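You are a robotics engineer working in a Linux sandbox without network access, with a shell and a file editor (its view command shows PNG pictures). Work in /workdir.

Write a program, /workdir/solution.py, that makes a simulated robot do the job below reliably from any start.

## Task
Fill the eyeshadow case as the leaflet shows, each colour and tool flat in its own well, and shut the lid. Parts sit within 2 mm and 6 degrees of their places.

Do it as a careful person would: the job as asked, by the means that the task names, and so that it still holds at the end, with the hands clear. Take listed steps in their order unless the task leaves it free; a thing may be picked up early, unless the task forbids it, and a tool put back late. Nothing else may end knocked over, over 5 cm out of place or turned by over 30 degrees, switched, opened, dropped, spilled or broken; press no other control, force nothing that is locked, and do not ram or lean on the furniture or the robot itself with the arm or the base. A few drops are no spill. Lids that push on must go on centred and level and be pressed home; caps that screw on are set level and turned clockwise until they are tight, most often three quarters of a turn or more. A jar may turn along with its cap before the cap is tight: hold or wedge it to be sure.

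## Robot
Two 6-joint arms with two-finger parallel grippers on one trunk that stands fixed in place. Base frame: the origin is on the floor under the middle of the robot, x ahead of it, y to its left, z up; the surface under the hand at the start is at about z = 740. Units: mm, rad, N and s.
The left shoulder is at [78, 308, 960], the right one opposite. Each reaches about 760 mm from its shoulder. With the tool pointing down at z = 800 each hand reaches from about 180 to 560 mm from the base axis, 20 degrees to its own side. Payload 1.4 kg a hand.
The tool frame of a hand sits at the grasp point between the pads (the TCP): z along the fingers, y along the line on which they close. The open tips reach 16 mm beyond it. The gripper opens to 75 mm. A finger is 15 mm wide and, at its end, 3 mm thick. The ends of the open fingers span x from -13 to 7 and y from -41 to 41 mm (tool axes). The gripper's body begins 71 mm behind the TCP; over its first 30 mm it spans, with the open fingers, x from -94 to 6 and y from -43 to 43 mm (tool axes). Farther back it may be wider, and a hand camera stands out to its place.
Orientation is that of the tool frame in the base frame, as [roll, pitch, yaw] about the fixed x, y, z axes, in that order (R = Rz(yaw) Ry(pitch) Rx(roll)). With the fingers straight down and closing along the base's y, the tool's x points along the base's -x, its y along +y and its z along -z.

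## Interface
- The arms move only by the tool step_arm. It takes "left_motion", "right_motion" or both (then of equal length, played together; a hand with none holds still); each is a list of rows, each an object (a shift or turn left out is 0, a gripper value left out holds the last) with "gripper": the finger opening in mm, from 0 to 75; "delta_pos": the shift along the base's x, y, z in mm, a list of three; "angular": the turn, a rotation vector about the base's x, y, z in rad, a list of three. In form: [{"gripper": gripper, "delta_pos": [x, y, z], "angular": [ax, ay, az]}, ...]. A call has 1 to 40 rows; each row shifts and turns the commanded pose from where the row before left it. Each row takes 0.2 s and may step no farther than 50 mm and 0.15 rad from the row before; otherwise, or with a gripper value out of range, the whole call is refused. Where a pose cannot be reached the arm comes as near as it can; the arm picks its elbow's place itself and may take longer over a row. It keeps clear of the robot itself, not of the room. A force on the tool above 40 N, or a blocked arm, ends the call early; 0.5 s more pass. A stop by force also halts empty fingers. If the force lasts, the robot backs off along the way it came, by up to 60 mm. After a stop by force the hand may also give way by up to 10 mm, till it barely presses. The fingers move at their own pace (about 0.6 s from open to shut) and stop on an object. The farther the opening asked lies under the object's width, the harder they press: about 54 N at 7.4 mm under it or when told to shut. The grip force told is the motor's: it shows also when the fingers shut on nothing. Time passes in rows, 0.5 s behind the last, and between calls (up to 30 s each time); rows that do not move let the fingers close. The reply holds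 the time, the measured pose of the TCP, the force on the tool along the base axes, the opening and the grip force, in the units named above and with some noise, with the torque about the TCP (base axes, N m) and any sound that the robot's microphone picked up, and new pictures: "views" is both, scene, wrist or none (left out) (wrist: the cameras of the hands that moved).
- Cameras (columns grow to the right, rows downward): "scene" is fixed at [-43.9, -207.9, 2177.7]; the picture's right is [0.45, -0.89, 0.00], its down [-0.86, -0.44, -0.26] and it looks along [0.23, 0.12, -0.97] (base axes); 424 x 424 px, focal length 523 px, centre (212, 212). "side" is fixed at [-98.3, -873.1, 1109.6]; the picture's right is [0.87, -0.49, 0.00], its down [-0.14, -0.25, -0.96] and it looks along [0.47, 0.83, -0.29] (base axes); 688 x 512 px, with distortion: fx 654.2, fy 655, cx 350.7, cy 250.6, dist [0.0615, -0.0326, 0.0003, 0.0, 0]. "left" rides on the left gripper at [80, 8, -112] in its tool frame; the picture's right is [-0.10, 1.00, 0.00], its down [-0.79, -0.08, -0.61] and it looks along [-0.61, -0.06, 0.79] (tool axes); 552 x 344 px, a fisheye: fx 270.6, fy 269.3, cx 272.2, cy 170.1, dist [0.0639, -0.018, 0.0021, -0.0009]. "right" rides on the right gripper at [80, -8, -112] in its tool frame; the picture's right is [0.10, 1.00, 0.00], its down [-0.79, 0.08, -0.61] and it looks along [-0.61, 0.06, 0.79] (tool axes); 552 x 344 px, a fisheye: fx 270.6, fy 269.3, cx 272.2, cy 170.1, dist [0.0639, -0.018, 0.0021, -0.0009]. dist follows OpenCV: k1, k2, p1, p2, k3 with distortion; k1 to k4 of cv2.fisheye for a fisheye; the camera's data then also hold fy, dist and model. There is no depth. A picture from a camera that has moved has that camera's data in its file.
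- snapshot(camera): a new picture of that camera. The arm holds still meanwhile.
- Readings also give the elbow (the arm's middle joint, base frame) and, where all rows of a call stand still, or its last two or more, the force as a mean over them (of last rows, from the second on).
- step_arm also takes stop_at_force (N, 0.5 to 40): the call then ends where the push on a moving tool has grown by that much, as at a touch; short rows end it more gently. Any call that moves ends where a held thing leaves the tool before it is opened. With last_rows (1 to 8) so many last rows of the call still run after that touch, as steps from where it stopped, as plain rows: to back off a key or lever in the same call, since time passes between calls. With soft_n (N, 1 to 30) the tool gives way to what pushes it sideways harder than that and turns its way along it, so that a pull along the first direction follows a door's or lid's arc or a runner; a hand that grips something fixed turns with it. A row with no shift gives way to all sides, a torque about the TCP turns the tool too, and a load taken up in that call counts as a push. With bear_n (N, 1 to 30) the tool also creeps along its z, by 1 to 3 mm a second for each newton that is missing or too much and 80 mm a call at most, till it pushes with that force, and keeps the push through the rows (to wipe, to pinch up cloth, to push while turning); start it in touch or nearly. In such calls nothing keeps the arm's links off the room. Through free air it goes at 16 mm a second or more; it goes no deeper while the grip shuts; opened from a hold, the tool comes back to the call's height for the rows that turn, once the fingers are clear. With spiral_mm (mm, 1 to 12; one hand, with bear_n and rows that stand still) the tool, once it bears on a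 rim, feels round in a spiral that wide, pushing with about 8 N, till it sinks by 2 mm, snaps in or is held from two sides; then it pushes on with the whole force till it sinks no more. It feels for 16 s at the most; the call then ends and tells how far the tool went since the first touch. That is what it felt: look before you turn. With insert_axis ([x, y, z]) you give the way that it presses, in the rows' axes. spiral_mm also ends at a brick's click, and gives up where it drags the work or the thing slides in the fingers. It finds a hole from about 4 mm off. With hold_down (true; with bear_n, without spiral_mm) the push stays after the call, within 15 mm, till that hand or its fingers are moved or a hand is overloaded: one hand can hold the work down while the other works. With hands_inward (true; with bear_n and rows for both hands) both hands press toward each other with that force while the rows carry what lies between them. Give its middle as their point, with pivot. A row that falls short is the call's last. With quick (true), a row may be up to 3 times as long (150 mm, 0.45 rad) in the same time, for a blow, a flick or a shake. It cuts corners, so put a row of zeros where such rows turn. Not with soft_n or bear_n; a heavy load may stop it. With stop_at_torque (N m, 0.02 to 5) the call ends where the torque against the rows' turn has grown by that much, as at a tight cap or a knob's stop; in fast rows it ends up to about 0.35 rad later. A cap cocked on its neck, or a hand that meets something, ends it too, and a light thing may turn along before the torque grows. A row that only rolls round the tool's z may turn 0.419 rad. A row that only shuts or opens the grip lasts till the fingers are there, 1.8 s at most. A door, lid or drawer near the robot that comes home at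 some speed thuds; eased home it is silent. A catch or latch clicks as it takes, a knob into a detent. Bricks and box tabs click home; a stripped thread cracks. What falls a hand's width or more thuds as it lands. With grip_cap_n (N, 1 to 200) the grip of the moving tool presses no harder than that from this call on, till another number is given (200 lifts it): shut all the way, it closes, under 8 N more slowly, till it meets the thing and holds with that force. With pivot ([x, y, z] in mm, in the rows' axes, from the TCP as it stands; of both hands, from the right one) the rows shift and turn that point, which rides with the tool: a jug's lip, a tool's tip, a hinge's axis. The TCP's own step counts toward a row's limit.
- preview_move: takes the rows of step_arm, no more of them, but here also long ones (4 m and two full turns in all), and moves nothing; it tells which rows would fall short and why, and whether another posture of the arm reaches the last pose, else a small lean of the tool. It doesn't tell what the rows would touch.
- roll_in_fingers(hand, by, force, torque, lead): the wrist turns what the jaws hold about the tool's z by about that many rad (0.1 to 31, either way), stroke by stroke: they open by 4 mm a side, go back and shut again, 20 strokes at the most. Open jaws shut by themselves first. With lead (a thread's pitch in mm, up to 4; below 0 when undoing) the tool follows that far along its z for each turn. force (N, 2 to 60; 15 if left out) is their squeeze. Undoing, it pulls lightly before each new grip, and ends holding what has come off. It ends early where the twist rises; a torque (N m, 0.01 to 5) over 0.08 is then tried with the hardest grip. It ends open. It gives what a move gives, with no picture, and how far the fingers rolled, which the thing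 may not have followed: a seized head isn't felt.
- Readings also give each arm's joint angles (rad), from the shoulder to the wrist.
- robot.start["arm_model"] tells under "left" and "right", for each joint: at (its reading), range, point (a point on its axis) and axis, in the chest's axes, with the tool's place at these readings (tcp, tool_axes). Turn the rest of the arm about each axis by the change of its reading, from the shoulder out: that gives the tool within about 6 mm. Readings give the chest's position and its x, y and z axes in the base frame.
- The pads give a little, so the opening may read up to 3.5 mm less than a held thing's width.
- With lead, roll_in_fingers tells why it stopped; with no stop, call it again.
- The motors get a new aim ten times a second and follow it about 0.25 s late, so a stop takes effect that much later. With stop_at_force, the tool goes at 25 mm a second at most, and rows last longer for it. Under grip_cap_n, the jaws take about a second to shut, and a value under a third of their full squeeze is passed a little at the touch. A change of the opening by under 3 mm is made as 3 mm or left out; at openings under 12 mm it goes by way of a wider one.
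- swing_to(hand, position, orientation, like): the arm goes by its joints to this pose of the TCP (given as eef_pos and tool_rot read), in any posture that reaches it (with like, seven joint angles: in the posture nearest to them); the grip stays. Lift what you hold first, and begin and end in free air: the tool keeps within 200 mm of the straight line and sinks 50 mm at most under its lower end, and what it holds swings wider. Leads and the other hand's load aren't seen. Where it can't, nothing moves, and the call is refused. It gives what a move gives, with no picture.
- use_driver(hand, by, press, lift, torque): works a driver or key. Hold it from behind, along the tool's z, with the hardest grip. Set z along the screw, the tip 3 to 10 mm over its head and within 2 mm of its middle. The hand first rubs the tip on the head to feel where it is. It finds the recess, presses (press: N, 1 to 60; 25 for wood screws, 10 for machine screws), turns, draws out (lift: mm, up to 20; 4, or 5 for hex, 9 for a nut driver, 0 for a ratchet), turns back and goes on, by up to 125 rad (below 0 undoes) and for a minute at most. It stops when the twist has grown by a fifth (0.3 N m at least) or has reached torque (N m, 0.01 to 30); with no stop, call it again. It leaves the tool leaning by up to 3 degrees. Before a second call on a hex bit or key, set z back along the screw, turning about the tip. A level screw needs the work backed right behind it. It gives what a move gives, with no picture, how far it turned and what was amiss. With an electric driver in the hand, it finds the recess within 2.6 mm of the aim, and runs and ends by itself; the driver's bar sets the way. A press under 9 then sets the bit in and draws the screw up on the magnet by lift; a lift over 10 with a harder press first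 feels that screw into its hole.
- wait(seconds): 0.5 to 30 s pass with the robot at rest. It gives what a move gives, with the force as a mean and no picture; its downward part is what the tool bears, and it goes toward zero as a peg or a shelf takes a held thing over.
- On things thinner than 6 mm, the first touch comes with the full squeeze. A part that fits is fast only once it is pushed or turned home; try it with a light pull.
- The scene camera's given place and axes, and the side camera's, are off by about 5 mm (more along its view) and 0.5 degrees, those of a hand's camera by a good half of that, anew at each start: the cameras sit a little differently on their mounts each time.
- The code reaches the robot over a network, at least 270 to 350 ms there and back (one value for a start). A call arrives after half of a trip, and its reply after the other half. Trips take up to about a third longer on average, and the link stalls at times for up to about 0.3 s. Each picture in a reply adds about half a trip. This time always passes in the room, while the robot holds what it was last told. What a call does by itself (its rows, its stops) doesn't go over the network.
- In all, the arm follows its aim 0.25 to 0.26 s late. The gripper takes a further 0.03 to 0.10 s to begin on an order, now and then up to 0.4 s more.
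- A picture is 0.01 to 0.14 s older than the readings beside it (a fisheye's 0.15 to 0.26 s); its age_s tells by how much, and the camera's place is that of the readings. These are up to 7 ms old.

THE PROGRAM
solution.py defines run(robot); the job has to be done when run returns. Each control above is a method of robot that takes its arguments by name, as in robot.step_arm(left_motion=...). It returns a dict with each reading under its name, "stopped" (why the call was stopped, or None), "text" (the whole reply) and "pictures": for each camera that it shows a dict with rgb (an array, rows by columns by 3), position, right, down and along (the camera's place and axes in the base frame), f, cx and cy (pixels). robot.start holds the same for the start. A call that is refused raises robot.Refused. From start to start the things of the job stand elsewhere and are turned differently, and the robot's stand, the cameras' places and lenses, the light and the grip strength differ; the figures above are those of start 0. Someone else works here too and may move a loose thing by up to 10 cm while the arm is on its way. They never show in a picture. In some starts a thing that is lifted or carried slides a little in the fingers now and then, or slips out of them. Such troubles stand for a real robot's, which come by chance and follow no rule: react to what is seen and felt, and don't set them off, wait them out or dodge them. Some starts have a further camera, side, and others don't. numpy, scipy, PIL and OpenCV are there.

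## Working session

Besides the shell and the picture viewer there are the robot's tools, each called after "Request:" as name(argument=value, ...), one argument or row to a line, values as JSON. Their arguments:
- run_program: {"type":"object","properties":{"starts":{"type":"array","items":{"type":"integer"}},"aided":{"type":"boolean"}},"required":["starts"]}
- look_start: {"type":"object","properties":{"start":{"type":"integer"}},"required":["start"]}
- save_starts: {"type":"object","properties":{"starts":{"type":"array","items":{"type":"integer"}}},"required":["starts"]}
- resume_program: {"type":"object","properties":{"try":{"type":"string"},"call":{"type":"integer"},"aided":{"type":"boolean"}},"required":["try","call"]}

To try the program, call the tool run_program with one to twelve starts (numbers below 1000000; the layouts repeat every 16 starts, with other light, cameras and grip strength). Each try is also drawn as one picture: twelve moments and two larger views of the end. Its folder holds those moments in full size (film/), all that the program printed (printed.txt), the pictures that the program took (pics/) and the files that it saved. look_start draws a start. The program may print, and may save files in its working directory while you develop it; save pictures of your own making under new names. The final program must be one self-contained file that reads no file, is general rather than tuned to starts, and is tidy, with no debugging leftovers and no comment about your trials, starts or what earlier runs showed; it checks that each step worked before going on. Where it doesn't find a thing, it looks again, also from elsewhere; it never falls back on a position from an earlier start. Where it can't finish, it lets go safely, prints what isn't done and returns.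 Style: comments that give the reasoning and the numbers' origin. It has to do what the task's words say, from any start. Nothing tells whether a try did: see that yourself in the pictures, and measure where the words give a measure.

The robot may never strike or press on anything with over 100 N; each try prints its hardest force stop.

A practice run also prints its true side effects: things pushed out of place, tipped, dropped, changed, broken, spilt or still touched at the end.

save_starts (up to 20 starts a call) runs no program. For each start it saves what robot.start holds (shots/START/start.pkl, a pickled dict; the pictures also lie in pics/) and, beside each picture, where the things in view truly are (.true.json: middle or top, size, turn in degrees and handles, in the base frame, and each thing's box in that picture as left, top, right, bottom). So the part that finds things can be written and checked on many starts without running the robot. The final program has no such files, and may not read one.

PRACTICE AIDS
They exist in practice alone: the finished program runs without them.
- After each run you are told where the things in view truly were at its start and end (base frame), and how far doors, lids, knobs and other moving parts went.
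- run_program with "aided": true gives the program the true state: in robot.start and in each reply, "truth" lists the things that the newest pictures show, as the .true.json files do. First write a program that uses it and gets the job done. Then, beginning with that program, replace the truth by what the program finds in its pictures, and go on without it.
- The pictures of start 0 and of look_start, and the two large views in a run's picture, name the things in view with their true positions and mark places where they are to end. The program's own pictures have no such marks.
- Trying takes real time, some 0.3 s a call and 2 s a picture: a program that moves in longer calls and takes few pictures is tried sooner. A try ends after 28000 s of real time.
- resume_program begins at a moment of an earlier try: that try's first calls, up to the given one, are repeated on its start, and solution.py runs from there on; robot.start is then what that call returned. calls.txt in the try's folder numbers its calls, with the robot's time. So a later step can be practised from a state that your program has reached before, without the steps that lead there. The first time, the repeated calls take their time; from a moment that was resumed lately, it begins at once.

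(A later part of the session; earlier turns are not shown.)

View /workdir/v/top0.png

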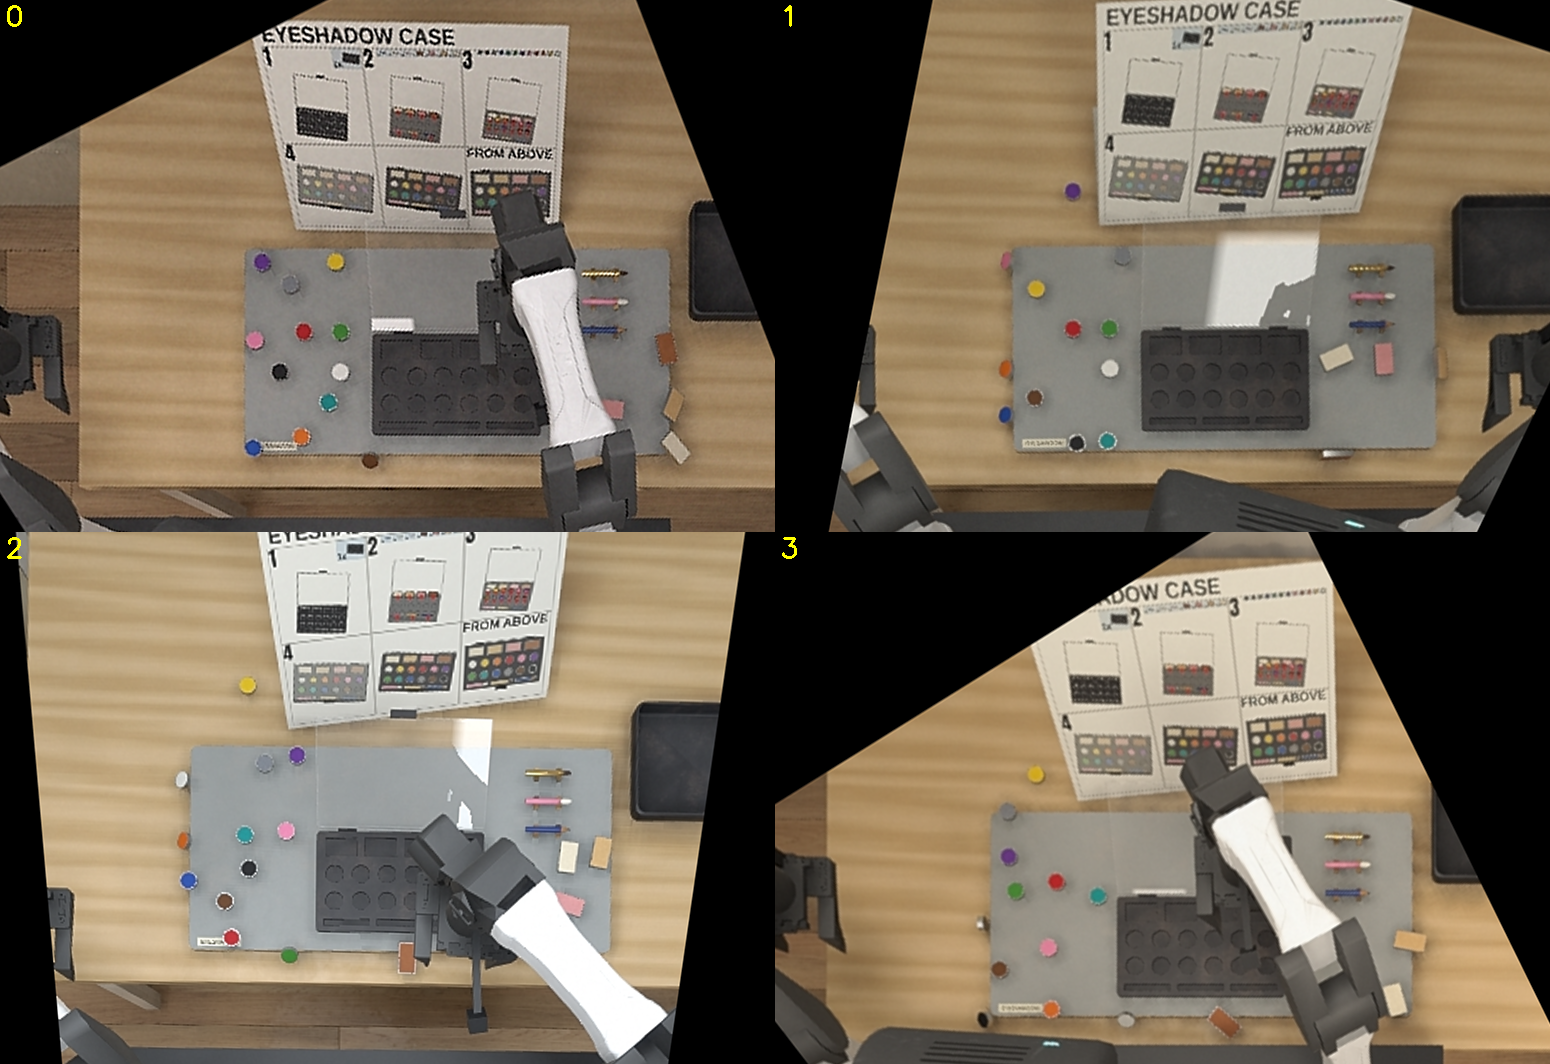

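View /workdir/v/top1.png

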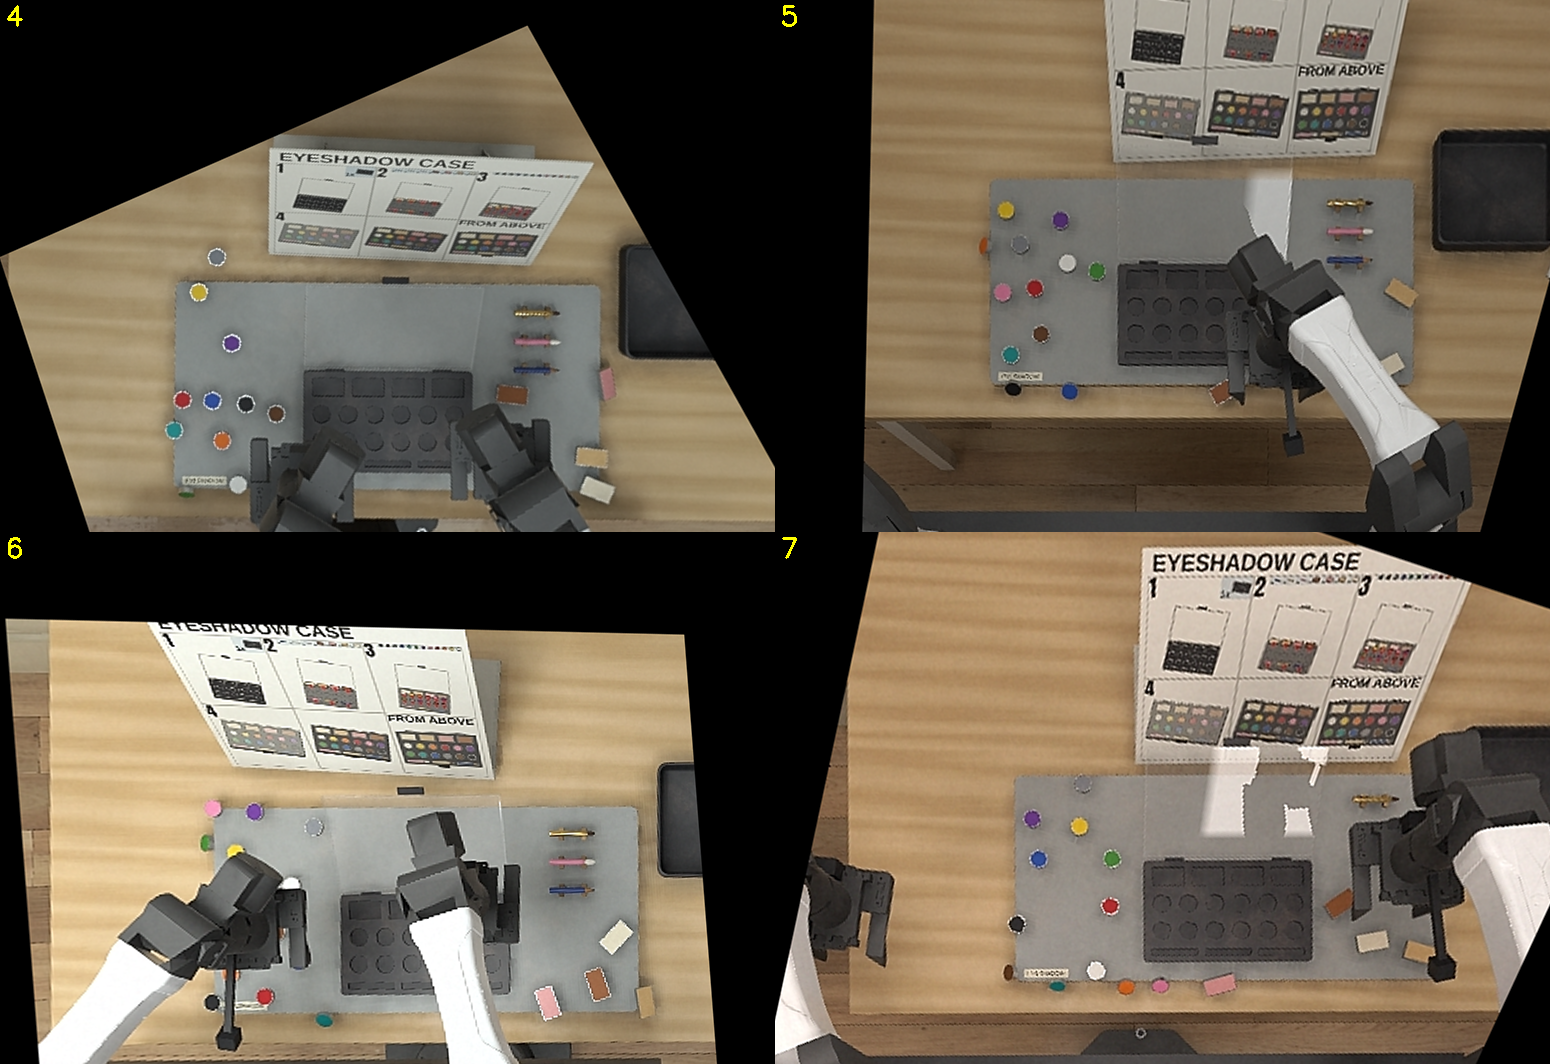

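View /workdir/v/top2.png

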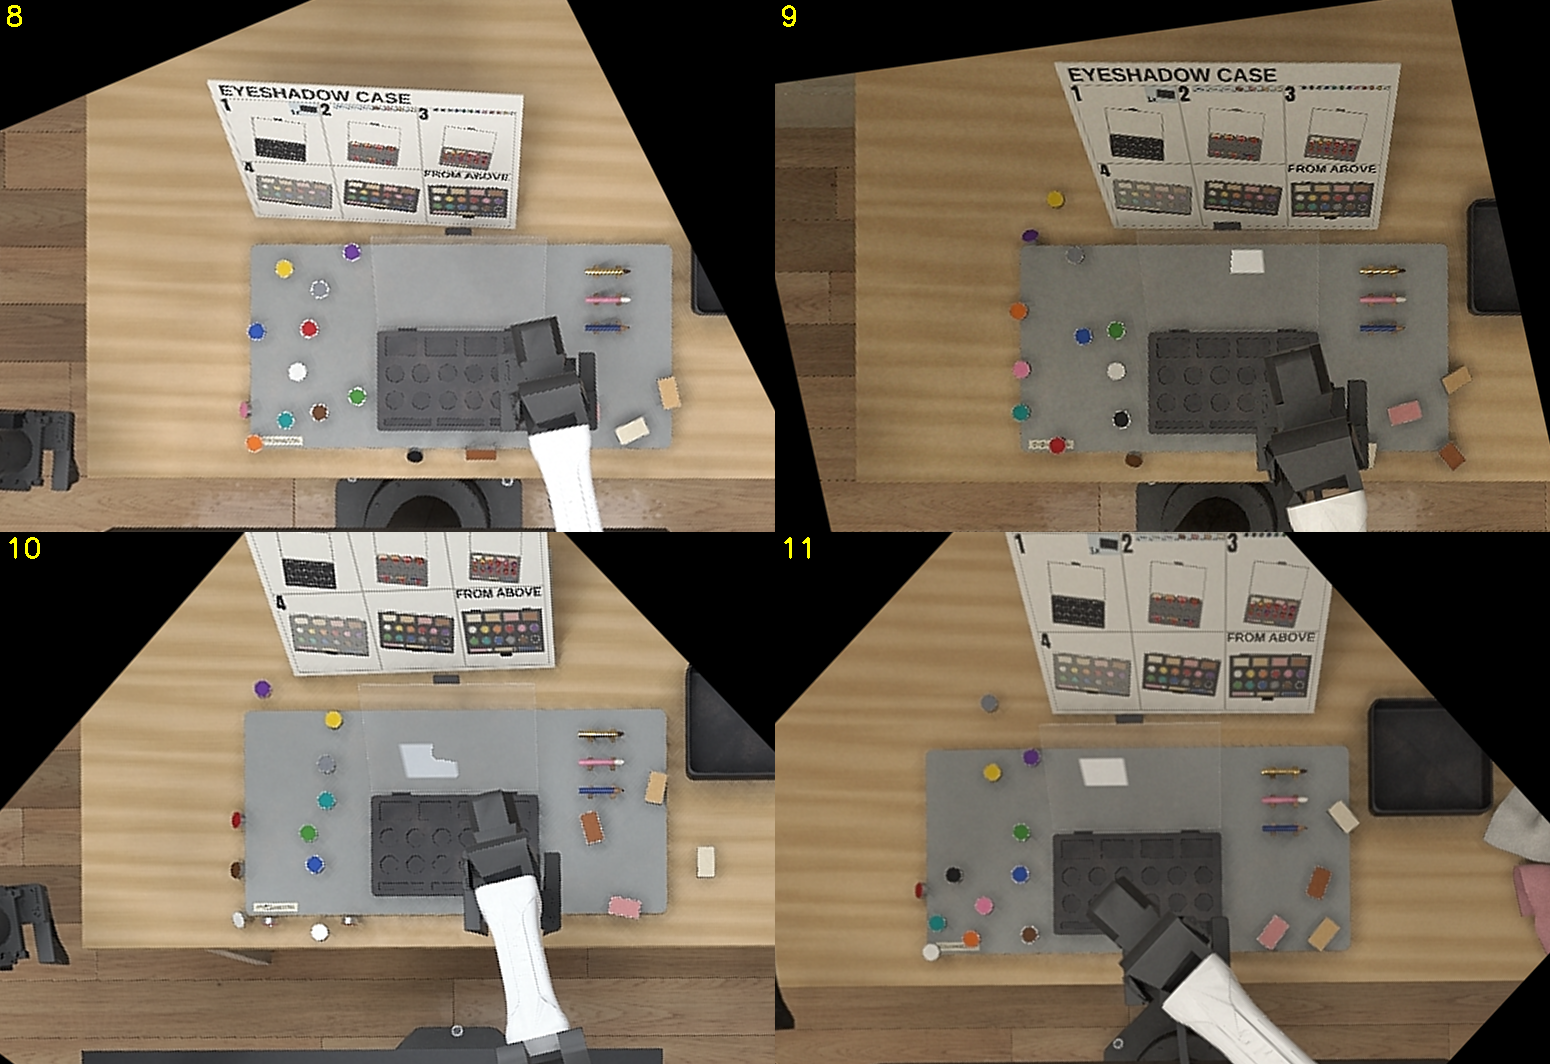

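View /workdir/v/top3.png

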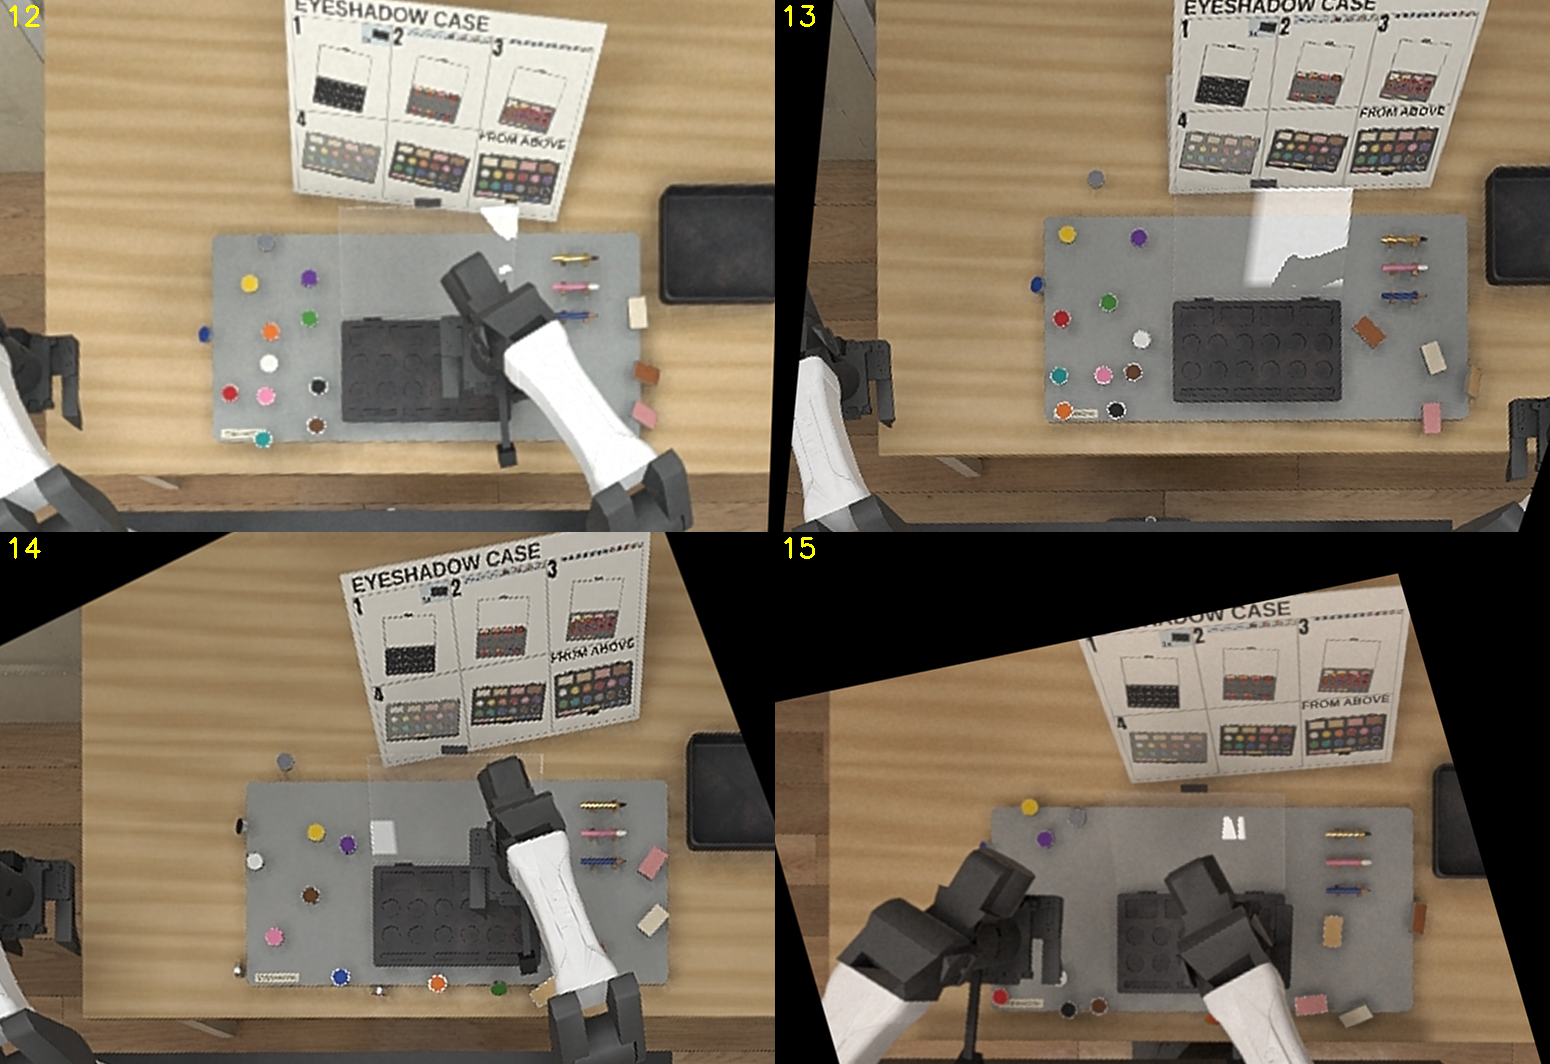

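```bash
cd /workdir; cat > /workdir/tr.py <<'E'
import json,glob
def truth(s):
    T={}
    for f in glob.glob(f'/workdir/shots/{s}/pics/*.true.json'):
        for t in json.load(open(f))['things']: T[t['name']]=t
    return T
E
python3 -c "
from tr import truth
for s in range(16):
    T=truth(s)
    print(s,len(T),'; '.join(f\"{n.replace(' eyeshadow pan','').replace(' pan','').replace('deep ','D')} {t['centre'][0]:.0f},{t['centre'][1]:.0f},{t['centre'][2]:.0f} t{t['tilt']}\" + (f\" y{t['yaw']:.0f}\" if 'deep' in n else '') for n,t in T.items()))
"
```

```text
0 16 white 409,74,756 t0; yellow 584,82,756 t0; orange 306,136,756 t0; red 473,132,756 t0; pink 459,210,756 t0; purple 583,199,756 t0; green 473,74,756 t0; teal 361,93,756 t0; blue 288,212,756 t0; grey 548,154,756 t0; brown 271,28,751 t37; black 409,170,756 t0; Dpearl 290,-457,754 t22 y44; Dchampagne 358,-453,755 t32 y158; Drose 351,-350,756 t0 y84; Dbronze 447,-443,756 t0 y-169
1 16 white 409,74,756 t0; yellow 537,190,756 t0; orange 412,239,751 t37; red 473,132,756 t0; pink 585,236,752 t49; purple 700,130,745 t0; green 473,74,756 t0; teal 293,79,756 t0; blue 338,240,751 t35; grey 589,52,756 t0; brown 363,194,756 t0; black 290,128,756 t0; Dpearl 424,-288,756 t0 y-67; Dchampagne 415,-457,752 t39 y-177; Drose 421,-364,756 t0 y-177; Dbronze 269,-287,754 t90 y91
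2 16 white 603,341,750 t32; yellow 759,239,745 t0; orange 505,337,752 t41; red 348,259,756 t0; pink 520,173,756 t0; purple 641,157,756 t0; green 324,166,752 t45; teal 513,239,756 t0; blue 439,329,756 t0; grey 628,209,756 t0; brown 406,270,756 t0; black 459,232,756 t0; Dpearl 482,-278,756 t0 y173; Dchampagne 490,-331,756 t0 y-11; Drose 407,-279,756 t0 y72; Dbronze 321,-23,753 t22 y-180
3 16 white 225,60,753 t53; yellow 622,207,745 t0; orange 239,178,756 t0; red 444,171,756 t0; pink 338,183,756 t0; purple 484,247,756 t0; green 429,236,756 t0; teal 421,104,756 t0; blue 378,290,753 t90; grey 557,249,756 t0; brown 303,261,756 t0; black 225,288,751 t36; Dpearl 255,-371,756 t0 y-165; Dchampagne 349,-395,756 t0 y80; Drose 238,-243,756 t0 y-131; Dbronze 220,-98,753 t21 y-129
4 16 white 240,226,756 t0; yellow 543,291,756 t0; orange 309,252,756 t0; red 373,315,756 t0; pink 225,152,753 t58; purple 463,238,756 t0; green 225,308,753 t53; teal 325,328,756 t0; blue 372,268,756 t0; grey 598,264,745 t0; brown 352,167,756 t0; black 367,215,756 t0; Dpearl 236,-343,756 t0 y69; Dchampagne 287,-334,756 t0 y-96; Drose 403,-358,753 t29 y12; Dbronze 385,-207,756 t0 y-96
5 16 white 571,154,756 t0; yellow 655,252,756 t0; orange 601,286,752 t49; red 531,206,756 t0; pink 524,257,756 t0; purple 639,165,756 t0; green 558,107,756 t0; teal 425,244,756 t0; blue 370,151,751 t35; grey 601,229,756 t0; brown 458,196,756 t0; black 375,241,753 t53; Dpearl 406,-356,756 t0 y-61; Dchampagne 524,-378,756 t0 y-123; Drose 411,-298,756 t0 y0; Dbronze 372,-99,753 t24 y-62
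6 16 white 434,152,756 t0; yellow 487,240,756 t0; orange 294,249,756 t0; red 258,195,756 t0; pink 558,276,756 t0; purple 552,210,756 t0; green 503,289,751 t36; teal 222,103,751 t38; blue 314,142,756 t0; grey 527,116,756 t0; brown 360,176,756 t0; black 249,278,756 t0; Dpearl 350,-364,756 t0 y-44; Dchampagne 246,-409,752 t29 y-171; Drose 246,-255,756 t0 y-161; Dbronze 275,-334,756 t0 y19
7 16 white 296,100,756 t0; yellow 525,125,756 t0; orange 272,52,751 t39; red 398,77,756 t0; pink 274,-2,752 t45; purple 537,200,756 t0; green 473,74,756 t0; teal 275,162,753 t59; blue 473,190,756 t0; grey 593,119,756 t0; brown 294,237,752 t44; black 370,225,756 t0; Dpearl 340,-340,756 t0 y-80; Dchampagne 322,-416,756 t0 y-105; Drose 274,-97,754 t30 y104; Dbronze 401,-290,756 t0 y-56
8 16 white 404,151,756 t0; yellow 569,172,756 t0; orange 290,220,756 t0; red 473,132,756 t0; pink 343,236,752 t49; purple 596,64,756 t0; green 365,56,756 t0; teal 327,170,756 t0; blue 469,217,756 t0; grey 536,115,756 t0; brown 339,116,756 t0; black 270,-36,751 t35; Dpearl 310,-384,756 t0 y114; Dchampagne 371,-443,756 t0 y-167; Drose 340,-307,756 t0 y-87; Dbronze 274,-143,753 t46 y-90
9 16 white 409,74,756 t0; yellow 683,174,745 t0; orange 504,228,756 t0; red 292,167,756 t0; pink 412,224,756 t0; purple 621,212,750 t32; green 473,74,756 t0; teal 344,225,756 t0; blue 464,126,756 t0; grey 592,139,756 t0; brown 269,49,751 t32; black 333,66,756 t0; Dpearl 277,-319,755 t28 y-5; Dchampagne 394,-461,753 t19 y119; Drose 342,-379,756 t0 y-74; Dbronze 275,-452,754 t26 y41
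10 16 white 374,237,751 t36; yellow 691,83,756 t0; orange 370,61,753 t90; red 533,239,751 t37; pink 370,189,754 t90; purple 746,201,745 t0; green 510,124,756 t0; teal 562,95,756 t0; blue 460,114,756 t0; grey 620,95,756 t0; brown 453,241,750 t33; black 353,111,744 t180; Dpearl 464,-513,744 t0 y0; Dchampagne 580,-432,756 t0 y168; Drose 389,-381,756 t0 y-101; Dbronze 517,-329,756 t0 y16
11 16 white 334,369,756 t0; yellow 619,269,756 t0; orange 354,305,756 t0; red 433,387,752 t41; pink 407,284,756 t0; purple 642,207,756 t0; green 523,224,756 t0; teal 380,359,756 t0; blue 456,226,756 t0; grey 735,278,745 t0; brown 360,212,756 t0; black 456,332,756 t0; Dpearl 543,-288,756 t0 y-142; Dchampagne 357,-255,756 t0 y-39; Drose 360,-175,756 t0 y143; Dbronze 438,-248,756 t0 y159
12 16 white 402,188,756 t0; yellow 528,218,756 t0; orange 452,185,756 t0; red 355,250,756 t0; pink 351,193,756 t0; purple 537,124,756 t0; green 473,124,756 t0; teal 283,198,756 t0; blue 450,290,751 t36; grey 594,193,756 t0; brown 304,114,756 t0; black 365,110,756 t0; Dpearl 480,-393,756 t0 y4; Dchampagne 438,-254,756 t0 y-105; Drose 319,-403,756 t25 y-115; Dbronze 385,-407,754 t23 y76
13 16 white 459,24,756 t0; yellow 627,141,756 t0; orange 346,148,756 t0; red 493,151,756 t0; pink 402,85,756 t0; purple 621,27,756 t0; green 518,76,756 t0; teal 402,155,756 t0; blue 549,188,751 t37; grey 722,95,745 t0; brown 407,38,756 t0; black 347,65,756 t0; Dpearl 427,-441,756 t0 y-161; Dchampagne 389,-504,755 t38 y168; Drose 331,-437,756 t0 y2; Dbronze 469,-339,756 t0 y-135
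14 16 white 478,213,756 t0; yellow 524,115,756 t0; orange 281,-79,756 t0; red 270,14,753 t90; pink 357,182,756 t0; purple 504,64,756 t0; green 275,-177,753 t53; teal 305,240,753 t90; blue 292,76,756 t0; grey 643,167,745 t0; brown 423,124,756 t0; black 536,236,752 t49; Dpearl 381,-424,756 t0 y138; Dchampagne 269,-253,753 t20 y125; Drose 473,-424,756 t0 y-35; Dbronze 328,-323,756 t0 y101
15 16 white 285,167,756 t0; yellow 557,214,756 t0; orange 222,-80,751 t37; red 254,260,756 t0; pink 406,230,756 t0; purple 506,189,756 t0; green 345,289,751 t37; teal 337,181,756 t0; blue 490,289,751 t37; grey 540,139,756 t0; brown 240,102,756 t0; black 234,151,756 t0; Dpearl 226,-307,755 t29 y-64; Dchampagne 360,-270,756 t0 y-4; Drose 243,-236,756 t0 y97; Dbronze 381,-406,753 t35 y172
```

```bash
mkdir -p /workdir/dev; cd /workdir; cat > dev/exhead.py <<'E'
import numpy as np, pickle, time
from scipy.spatial.transform import Rotation as Rot
DOWN=np.diag([-1.,1,-1])
def Rz(a): return Rot.from_rotvec([0,0,a]).as_matrix()
def Ry(a): return Rot.from_rotvec([0,a,0]).as_matrix()
def Rx(a): return Rot.from_rotvec([a,0,0]).as_matrix()
LOG=[]
class X:
    def __init__(s,robot):
        s.r=robot; s.last=robot.start; s.cmd={h:s.pose(h) for h in ('left','right')}; s.g={h:robot.start[h+'_grip_width'] for h in ('left','right')}
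    def pose(s,h):
        return np.array(s.last[h+'_eef_pos'],float),Rot.from_euler('xyz',s.last[h+'_tool_rot']).as_matrix()
    def rec(s,tag,r,h=None):
        s.last=r; r=dict(r); r['tag']=tag; r['cmd']={k:(v[0].copy(),v[1].copy()) for k,v in s.cmd.items()}; LOG.append(r)
        if h:
            p,R=s.pose(h); e=Rot.from_matrix(R@s.cmd[h][1].T).as_rotvec()
            print(len(LOG)-1,tag,h,'t',r['time_s'],'pos',p,'err',np.round(p-s.cmd[h][0],1),np.round(np.degrees(e),1),'F',r[h+'_contact_force'],'w',r[h+'_grip_width'],r[h+'_grip_force'],r['stopped'])
    def go(s,h,p,R=None,g=None,step=30,views=None,still=0,tag='go',**k):
        p0,R0=s.cmd[h]; R=R0 if R is None else R; p=np.array(p,float)
        w=Rot.from_matrix(R@R0.T).as_rotvec(); d=p-p0
        n=int(max(1,np.ceil(np.linalg.norm(d)/step),np.ceil(np.linalg.norm(w)/0.14)))
        if g is not None: s.g[h]=g
        rows=[dict(delta_pos=list(d/n),angular=list(w/n),gripper=s.g[h]) for i in range(n)]+[dict(gripper=s.g[h])]*still
        if views: k['views']=views
        r=s.r.step_arm(**{h+'_motion':rows},**k); s.cmd[h]=(p,R); s.rec(tag,r,h); return r
    def snap(s,c,tag='snap'):
        r=s.r.snapshot(camera=c); 
        if 'time_s' in r and 'left_eef_pos' in r: s.rec(tag,r,c if c in s.cmd else None)
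        else: LOG.append(dict(r,tag=tag)); print('snap keys',list(r))
        return r
    def save(s): pickle.dump(LOG,open('log.pkl','wb'))
E
cat dev/exhead.py > solution.py; cat >> solution.py <<'E'
def run(robot):
    x=X(robot); LOG.append(dict(robot.start,tag='start'))
    print(robot.start.get('truth'))
    print([a for a in dir(robot) if not a.startswith('_')])
    h='right'
    r=x.go(h,[330,-120,950],DOWN,views='wrist',still=2); print(r['text'])
    r=x.snap(h); print(r['text'])
    x.go(h,[380,-120,880],DOWN,views='wrist',still=2)
    x.go(h,[400,-120,830],DOWN,views='wrist',still=2)
    x.go(h,[400,-200,830],DOWN,views='wrist',still=2)
    x.go(h,[400,-40,830],DOWN,views='wrist',still=2)
    x.go(h,[400,-120,800],DOWN,views='both',still=2)
    x.go(h,[400,-120,800],DOWN,g=27,views='wrist',still=4)
    x.go(h,[400,-120,800],DOWN,g=0,views='wrist',still=4)
    x.go(h,[380,-120,900],DOWN,g=75,still=2)
    x.go(h,[400,-350,900],DOWN,views='wrist',still=2)
    x.go(h,[520,-350,830],DOWN,views='both',still=2)
    x.go(h,[480,-350,830],Rz(np.pi/2)@DOWN,views='both',still=2)
    x.go(h,[450,-330,1000],DOWN,still=2)
    x.go(h,[540,-200,1000],Ry(-0.3)@DOWN,views='wrist',still=2)
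    x.go(h,[620,-230,990],Ry(-0.6)@DOWN,views='both',still=2)
    x.go(h,[620,-120,1020],Ry(-0.8)@DOWN,views='wrist',still=2)
    x.go(h,[400,-350,1000],DOWN,still=2)
    x.go(h,[250,-500,1000],DOWN,views='both',still=2)
    x.save()
E
```

```text
(no output)
```

Request:
run_program(
  starts=[0],
  aided=true,
)

```text
start 0: the program ran to its end; ended at 46 s after 19 calls; force stops 0; side effects: none; picture: runs/002_start0/film.png
truly, at the start (base frame, mm): white eyeshadow pan middle [409.0, 74.0, 756.0], turned -85.0 degrees; yellow eyeshadow pan middle [584.0, 82.0, 756.0], turned 83.0 degrees; orange eyeshadow pan middle [306.0, 136.0, 756.0], turned -116.0 degrees; red eyeshadow pan middle [473.0, 132.0, 756.0], turned -11.0 degrees; pink eyeshadow pan middle [459.0, 210.0, 756.0], turned -121.0 degrees; purple eyeshadow pan middle [583.0, 199.0, 756.0], turned 98.0 degrees; green eyeshadow pan middle [473.0, 74.0, 756.0], turned 26.0 degrees; teal eyeshadow pan middle [361.0, 93.0, 756.0], turned 172.0 degrees; blue eyeshadow pan middle [288.0, 212.0, 756.0], turned 119.0 degrees; grey eyeshadow pan middle [548.0, 154.0, 756.0], turned 86.0 degrees; brown eyeshadow pan middle [271.0, 28.0, 751.0], turned 13.0 degrees; black eyeshadow pan middle [409.0, 170.0, 756.0], turned -106.0 degrees; deep pearl pan middle [290.0, -457.0, 754.0], turned 44.0 degrees; deep champagne pan middle [358.0, -453.0, 755.0], turned 158.0 degrees; deep rose pan middle [351.0, -350.0, 756.0], turned 84.0 degrees; deep bronze pan middle [447.0, -443.0, 756.0], turned -169.0 degrees
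truly, at the end (base frame, mm): white eyeshadow pan middle [409.0, 74.0, 756.0], turned -85.0 degrees; yellow eyeshadow pan middle [584.0, 82.0, 756.0], turned 83.0 degrees; orange eyeshadow pan middle [306.0, 136.0, 756.0], turned -116.0 degrees; red eyeshadow pan middle [473.0, 132.0, 756.0], turned -11.0 degrees; pink eyeshadow pan middle [459.0, 210.0, 756.0], turned -121.0 degrees; purple eyeshadow pan middle [583.0, 199.0, 756.0], turned 98.0 degrees; green eyeshadow pan middle [473.0, 74.0, 756.0], turned 26.0 degrees; teal eyeshadow pan middle [361.0, 93.0, 756.0], turned 172.0 degrees; blue eyeshadow pan middle [288.0, 212.0, 756.0], turned 119.0 degrees; grey eyeshadow pan middle [548.0, 154.0, 756.0], turned 86.0 degrees; brown eyeshadow pan middle [271.0, 28.0, 751.0], turned 13.0 degrees; black eyeshadow pan middle [409.0, 170.0, 756.0], turned -106.0 degrees; deep pearl pan middle [290.0, -457.0, 754.0], turned 44.0 degrees; deep champagne pan middle [358.0, -453.0, 755.0], turned 158.0 degrees; deep rose pan middle [351.0, -350.0, 756.0], turned 84.0 degrees; deep bronze pan middle [447.0, -443.0, 756.0], turned -169.0 degrees

right_mean force: [-4.12, -2.61, -1.79]
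right_moment: [0.01, 0.02, 0.05]
right_grip_width: 75.0
right_grip_force: 0.1
right_joint angles: [0.515, 0.344, 0.0, 1.532, 1.269, 1.573, 0.513]
right_elbow: [154.9, -245.9, 1208.0]
right joints allow a turn about the tool's z of: [1.571, -2.618]
chest position: [-0.0, -0.2, 960.1]
chest axes: [[1.0, 0.0, 0.0], [0.0, 1.0, 0.0], [0.0, 0.0, 1.0]]
snap keys ['stopped', 'text', 'taken', 'truth', 'pictures']
taken
3 go right t 4.5 pos [ 375.4 -120.5  881.3] err [-4.6 -0.5  1.3] [-0.3  0.4 -0.3] F [-4.7, -1.8, -0.7] w 75.0 0.0 None
4 go right t 6.4 pos [ 395.5 -120.6  831.7] err [-4.5 -0.6  1.7] [-0.2  0.3 -0.2] F [-3.1, -0.7, 0.2] w 75.0 0.1 None
5 go right t 8.4 pos [ 396.9 -199.6  827.5] err [-3.1  0.4 -2.5] [-0.5  1.1 -0.2] F [4.0, 0.1, -0.8] w 75.0 0.2 None
6 go right t 11.0 pos [403.6 -41.  832.3] err [ 3.6 -1.   2.3] [ 0.6 -0.9  0.3] F [-3.2, -2.5, 0.0] w 75.0 0.1 None
7 go right t 13.1 pos [ 397.2 -119.   797.5] err [-2.8  1.  -2.5] [-0.6  1.1 -0.2] F [4.3, 2.7, -1.0] w 75.0 0.1 None
8 go right t 15.6 pos [ 397.1 -119.4  797.2] err [-2.9  0.6 -2.8] [-0.6  1.   0. ] F [3.4, 1.8, -1.0] w 27.4 0.0 None
9 go right t 17.8 pos [ 397.  -119.5  797.3] err [-3.   0.5 -2.7] [-0.6  1.   0. ] F [1.0, 2.3, -0.6] w 0.0 38.0 None
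10 go right t 20.0 pos [ 382.4 -122.1  892.9] err [ 2.4 -2.1 -7.1] [-0.4  0.6  0.3] F [0.5, -0.2, -1.9] w 75.0 0.1 None
11 go right t 22.8 pos [ 398.5 -352.4  901.4] err [-1.5 -2.4  1.4] [-0.6 -0.4 -0.3] F [-2.7, 0.6, -0.8] w 75.0 0.0 None
12 go right t 25.2 pos [ 521.5 -355.8  835. ] err [ 1.5 -5.8  5. ] [-0.6 -1.2  0.1] F [-6.8, 1.2, -0.9] w 75.0 0.0 None
13 go right t 29.1 pos [ 477.9 -351.9  823.9] err [-2.1 -1.9 -6.1] [-0.2  1.3 -0.4] F [5.1, -0.4, -0.5] w 75.0 0.1 None
14 go right t 32.5 pos [ 457.  -331.7  974.1] err [  7.   -1.7 -25.9] [-0.3 -1.  14.9] F [-5.9, -0.6, -2.3] w 75.0 0.1 None
15 go right t 34.9 pos [ 546.4 -203.5  977.3] err [  6.4  -3.5 -22.7] [-3.7 -0.8 13.9] F [-4.1, -1.5, -1.7] w 75.0 0.1 None
16 go right t 37.0 pos [ 622.8 -230.2  951.4] err [  2.8  -0.2 -38.6] [-7.6  1.4 11.7] F [-1.3, 0.5, -1.4] w 75.0 0.1 None
17 go right t 39.3 pos [ 623.6 -123.6  978.9] err [  3.6  -3.6 -41.1] [-10.9   1.9  10.3] F [-0.1, 0.1, -0.6] w 75.0 0.1 None
18 go right t 42.9 pos [ 409.1 -350.8  965.9] err [  9.1  -0.8 -34.1] [-0.3  0.1 13.8] F [2.6, -0.2, 0.3] w 75.0 0.1 None
19 go right t 45.8 pos [ 253.1 -504.4  970.6] err [  3.1  -4.4 -29.4] [ 0.1  1.2 13.8] F [3.0, -2.1, 1.0] w 75.0 0.1 None
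```

```bash
cd /workdir; ls runs/002_start0 runs/002_start0/*/; cat runs/002_start0/calls.txt | head -30; grep -v '^\[{' runs/002_start0/printed.txt | head -30 | cut -c1-400
```

```text
runs/002_start0:
calls.txt
film
film.png
log.pkl
pics
printed.txt
solution.py

runs/002_start0/film/:
00_0s.png
01_6s.png
02_13s.png
03_20s.png
04_25s.png
05_29s.png
06_29s.png
07_35s.png
08_37s.png
09_43s.png
10_46s.png
11_46s.png

runs/002_start0/pics/:
000_left.json
000_left.png
000_right.json
000_right.png
000_scene.json
000_scene.png
000_side.json
000_side.png
001_right.json
001_right.png
002_right.json
002_right.png
003_right.json
003_right.png
004_right.json
004_right.png
006_right.json
006_right.png
007_right.json
007_right.png
008_right.json
008_right.png
008_scene.json
008_scene.png
009_right.json
009_right.png
010_right.json
010_right.png
013_right.json
013_right.png
014_right.json
014_right.png
014_scene.json
014_scene.png
015_right.json
015_right.png
015_scene.json
015_scene.png
017_right.json
017_right.png
019_right.json
019_right.png
019_scene.json
019_scene.png
020_right.json
020_right.png
023_right.json
023_right.png
023_scene.json
023_scene.png
1 2.0 s step_arm
2 2.4 s snapshot
3 4.5 s step_arm
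4 6.4 s step_arm
5 8.4 s step_arm
6 11.0 s step_arm
7 13.1 s step_arm
8 15.6 s step_arm
9 17.8 s step_arm
10 20.0 s step_arm
11 22.8 s step_arm
12 25.2 s step_arm
13 29.1 s step_arm
14 32.5 s step_arm
15 34.9 s step_arm
16 37.0 s step_arm
17 39.3 s step_arm
18 42.9 s step_arm
19 45.8 s step_arm
['Refused', 'start']
1 go right t 2.0 pos [ 329.4 -122.7  951.8] err [-0.6 -2.7  1.8] [-0.2  0.2  0.1] F [-2.2, -1.9, 0.1] w 75.0 0.1 None
time_s: 2.0
left_eef_pos: [286.5, 426.9, 1001.8]
left_tool_rot: [3.12, -0.011, -3.138]
left_contact_force: [0.5, 0.6, 0.4]
left_mean force: [0.45, -0.42, -0.07]
left_moment: [-0.03, -0.01, 0.0]
left_grip_width: 75.0
left_grip_force: 0.0
left_joint angles: [-0.428, 0.105, 0.0, 1.63, 1.407, 1.593, -0.422]
left_elbow: [103.0, 320.1, 1222.9]
right_eef_pos: [329.4, -122.7, 951.8]
right_tool_rot: [-3.138, -0.003, -3.14]
right_contact_force: [-2.2, -1.9, 0.1]
right_mean force: [-4.12, -2.61, -1.79]
right_moment: [0.01, 0.02, 0.05]
right_grip_width: 75.0
right_grip_force: 0.1
right_joint angles: [0.515, 0.344, 0.0, 1.532, 1.269, 1.573, 0.513]
right_elbow: [154.9, -245.9, 1208.0]
right joints allow a turn about the tool's z of: [1.571, -2.618]
chest position: [-0.0, -0.2, 960.1]
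chest axes: [[1.0, 0.0, 0.0], [0.0, 1.0, 0.0], [0.0, 0.0, 1.0]]
snap keys ['stopped', 'text', 'taken', 'truth', 'pictures']
taken
3 go right t 4.5 pos [ 375.4 -120.5  881.3] err [-4.6 -0.5  1.3] [-0.3  0.4 -0.3] F [-4.7, -1.8, -0.7] w 75.0 0.0 None
4 go right t 6.4 pos [ 395.5 -120.6  831.7] err [-4.5 -0.6  1.7] [-0.2  0.3 -0.2] F [-3.1, -0.7, 0.2] w 75.0 0.1 None
5 go right t 8.4 pos [ 396.9 -199.6  827.5] err [-3.1  0.4 -2.5] [-0.5  1.1 -0.2] F [4.0, 0.1, -0.8] w 75.0 0.2 None
6 go right t 11.0 pos [403.6 -41.  832.3] err [ 3.6 -1.   2.3] [ 0.6 -0.9  0.3] F [-3.2, -2.5, 0.0] w 75.0 0.1 None
```

```bash
cd /workdir; cat > dev/mont.py <<'E'
import sys,cv2,numpy as np
def mont(ims,cols,out,scale=1,labels=None):
    ims=[cv2.resize(i,None,fx=scale,fy=scale,interpolation=cv2.INTER_CUBIC) for i in ims]
    H=max(i.shape[0] for i in ims); W=max(i.shape[1] for i in ims)
    rows=(len(ims)+cols-1)//cols
    a=np.zeros((rows*H,cols*W,3),np.uint8)
    for k,i in enumerate(ims):
        if i.ndim==2: i=np.dstack([i]*3)
        i=np.ascontiguousarray(i)
        if labels: cv2.putText(i,str(labels[k]),(4,16),0,0.5,(255,255,0),1,cv2.LINE_AA)
        a[k//cols*H:k//cols*H+i.shape[0],k%cols*W:k%cols*W+i.shape[1]]=i
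    cv2.imwrite(out,a[...,::-1])
if __name__=='__main__':
    out,cols,scale=sys.argv[1],int(sys.argv[2]),float(sys.argv[3])
    mont([cv2.imread(f)[...,::-1] for f in sys.argv[4:]],cols,out,scale,[f.split('/')[-1] for f in sys.argv[4:]])
E
P=runs/002_start0/pics; python3 dev/mont.py v/a.png 2 1.4 $P/003_right.png $P/004_right.png $P/008_right.png $P/009_right.png $P/010_right.png $P/014_right.png;  python3 dev/mont.py v/b.png 2 1.4 $P/015_right.png $P/017_right.png $P/019_right.png $P/020_right.png
```

```text
(no output)
```

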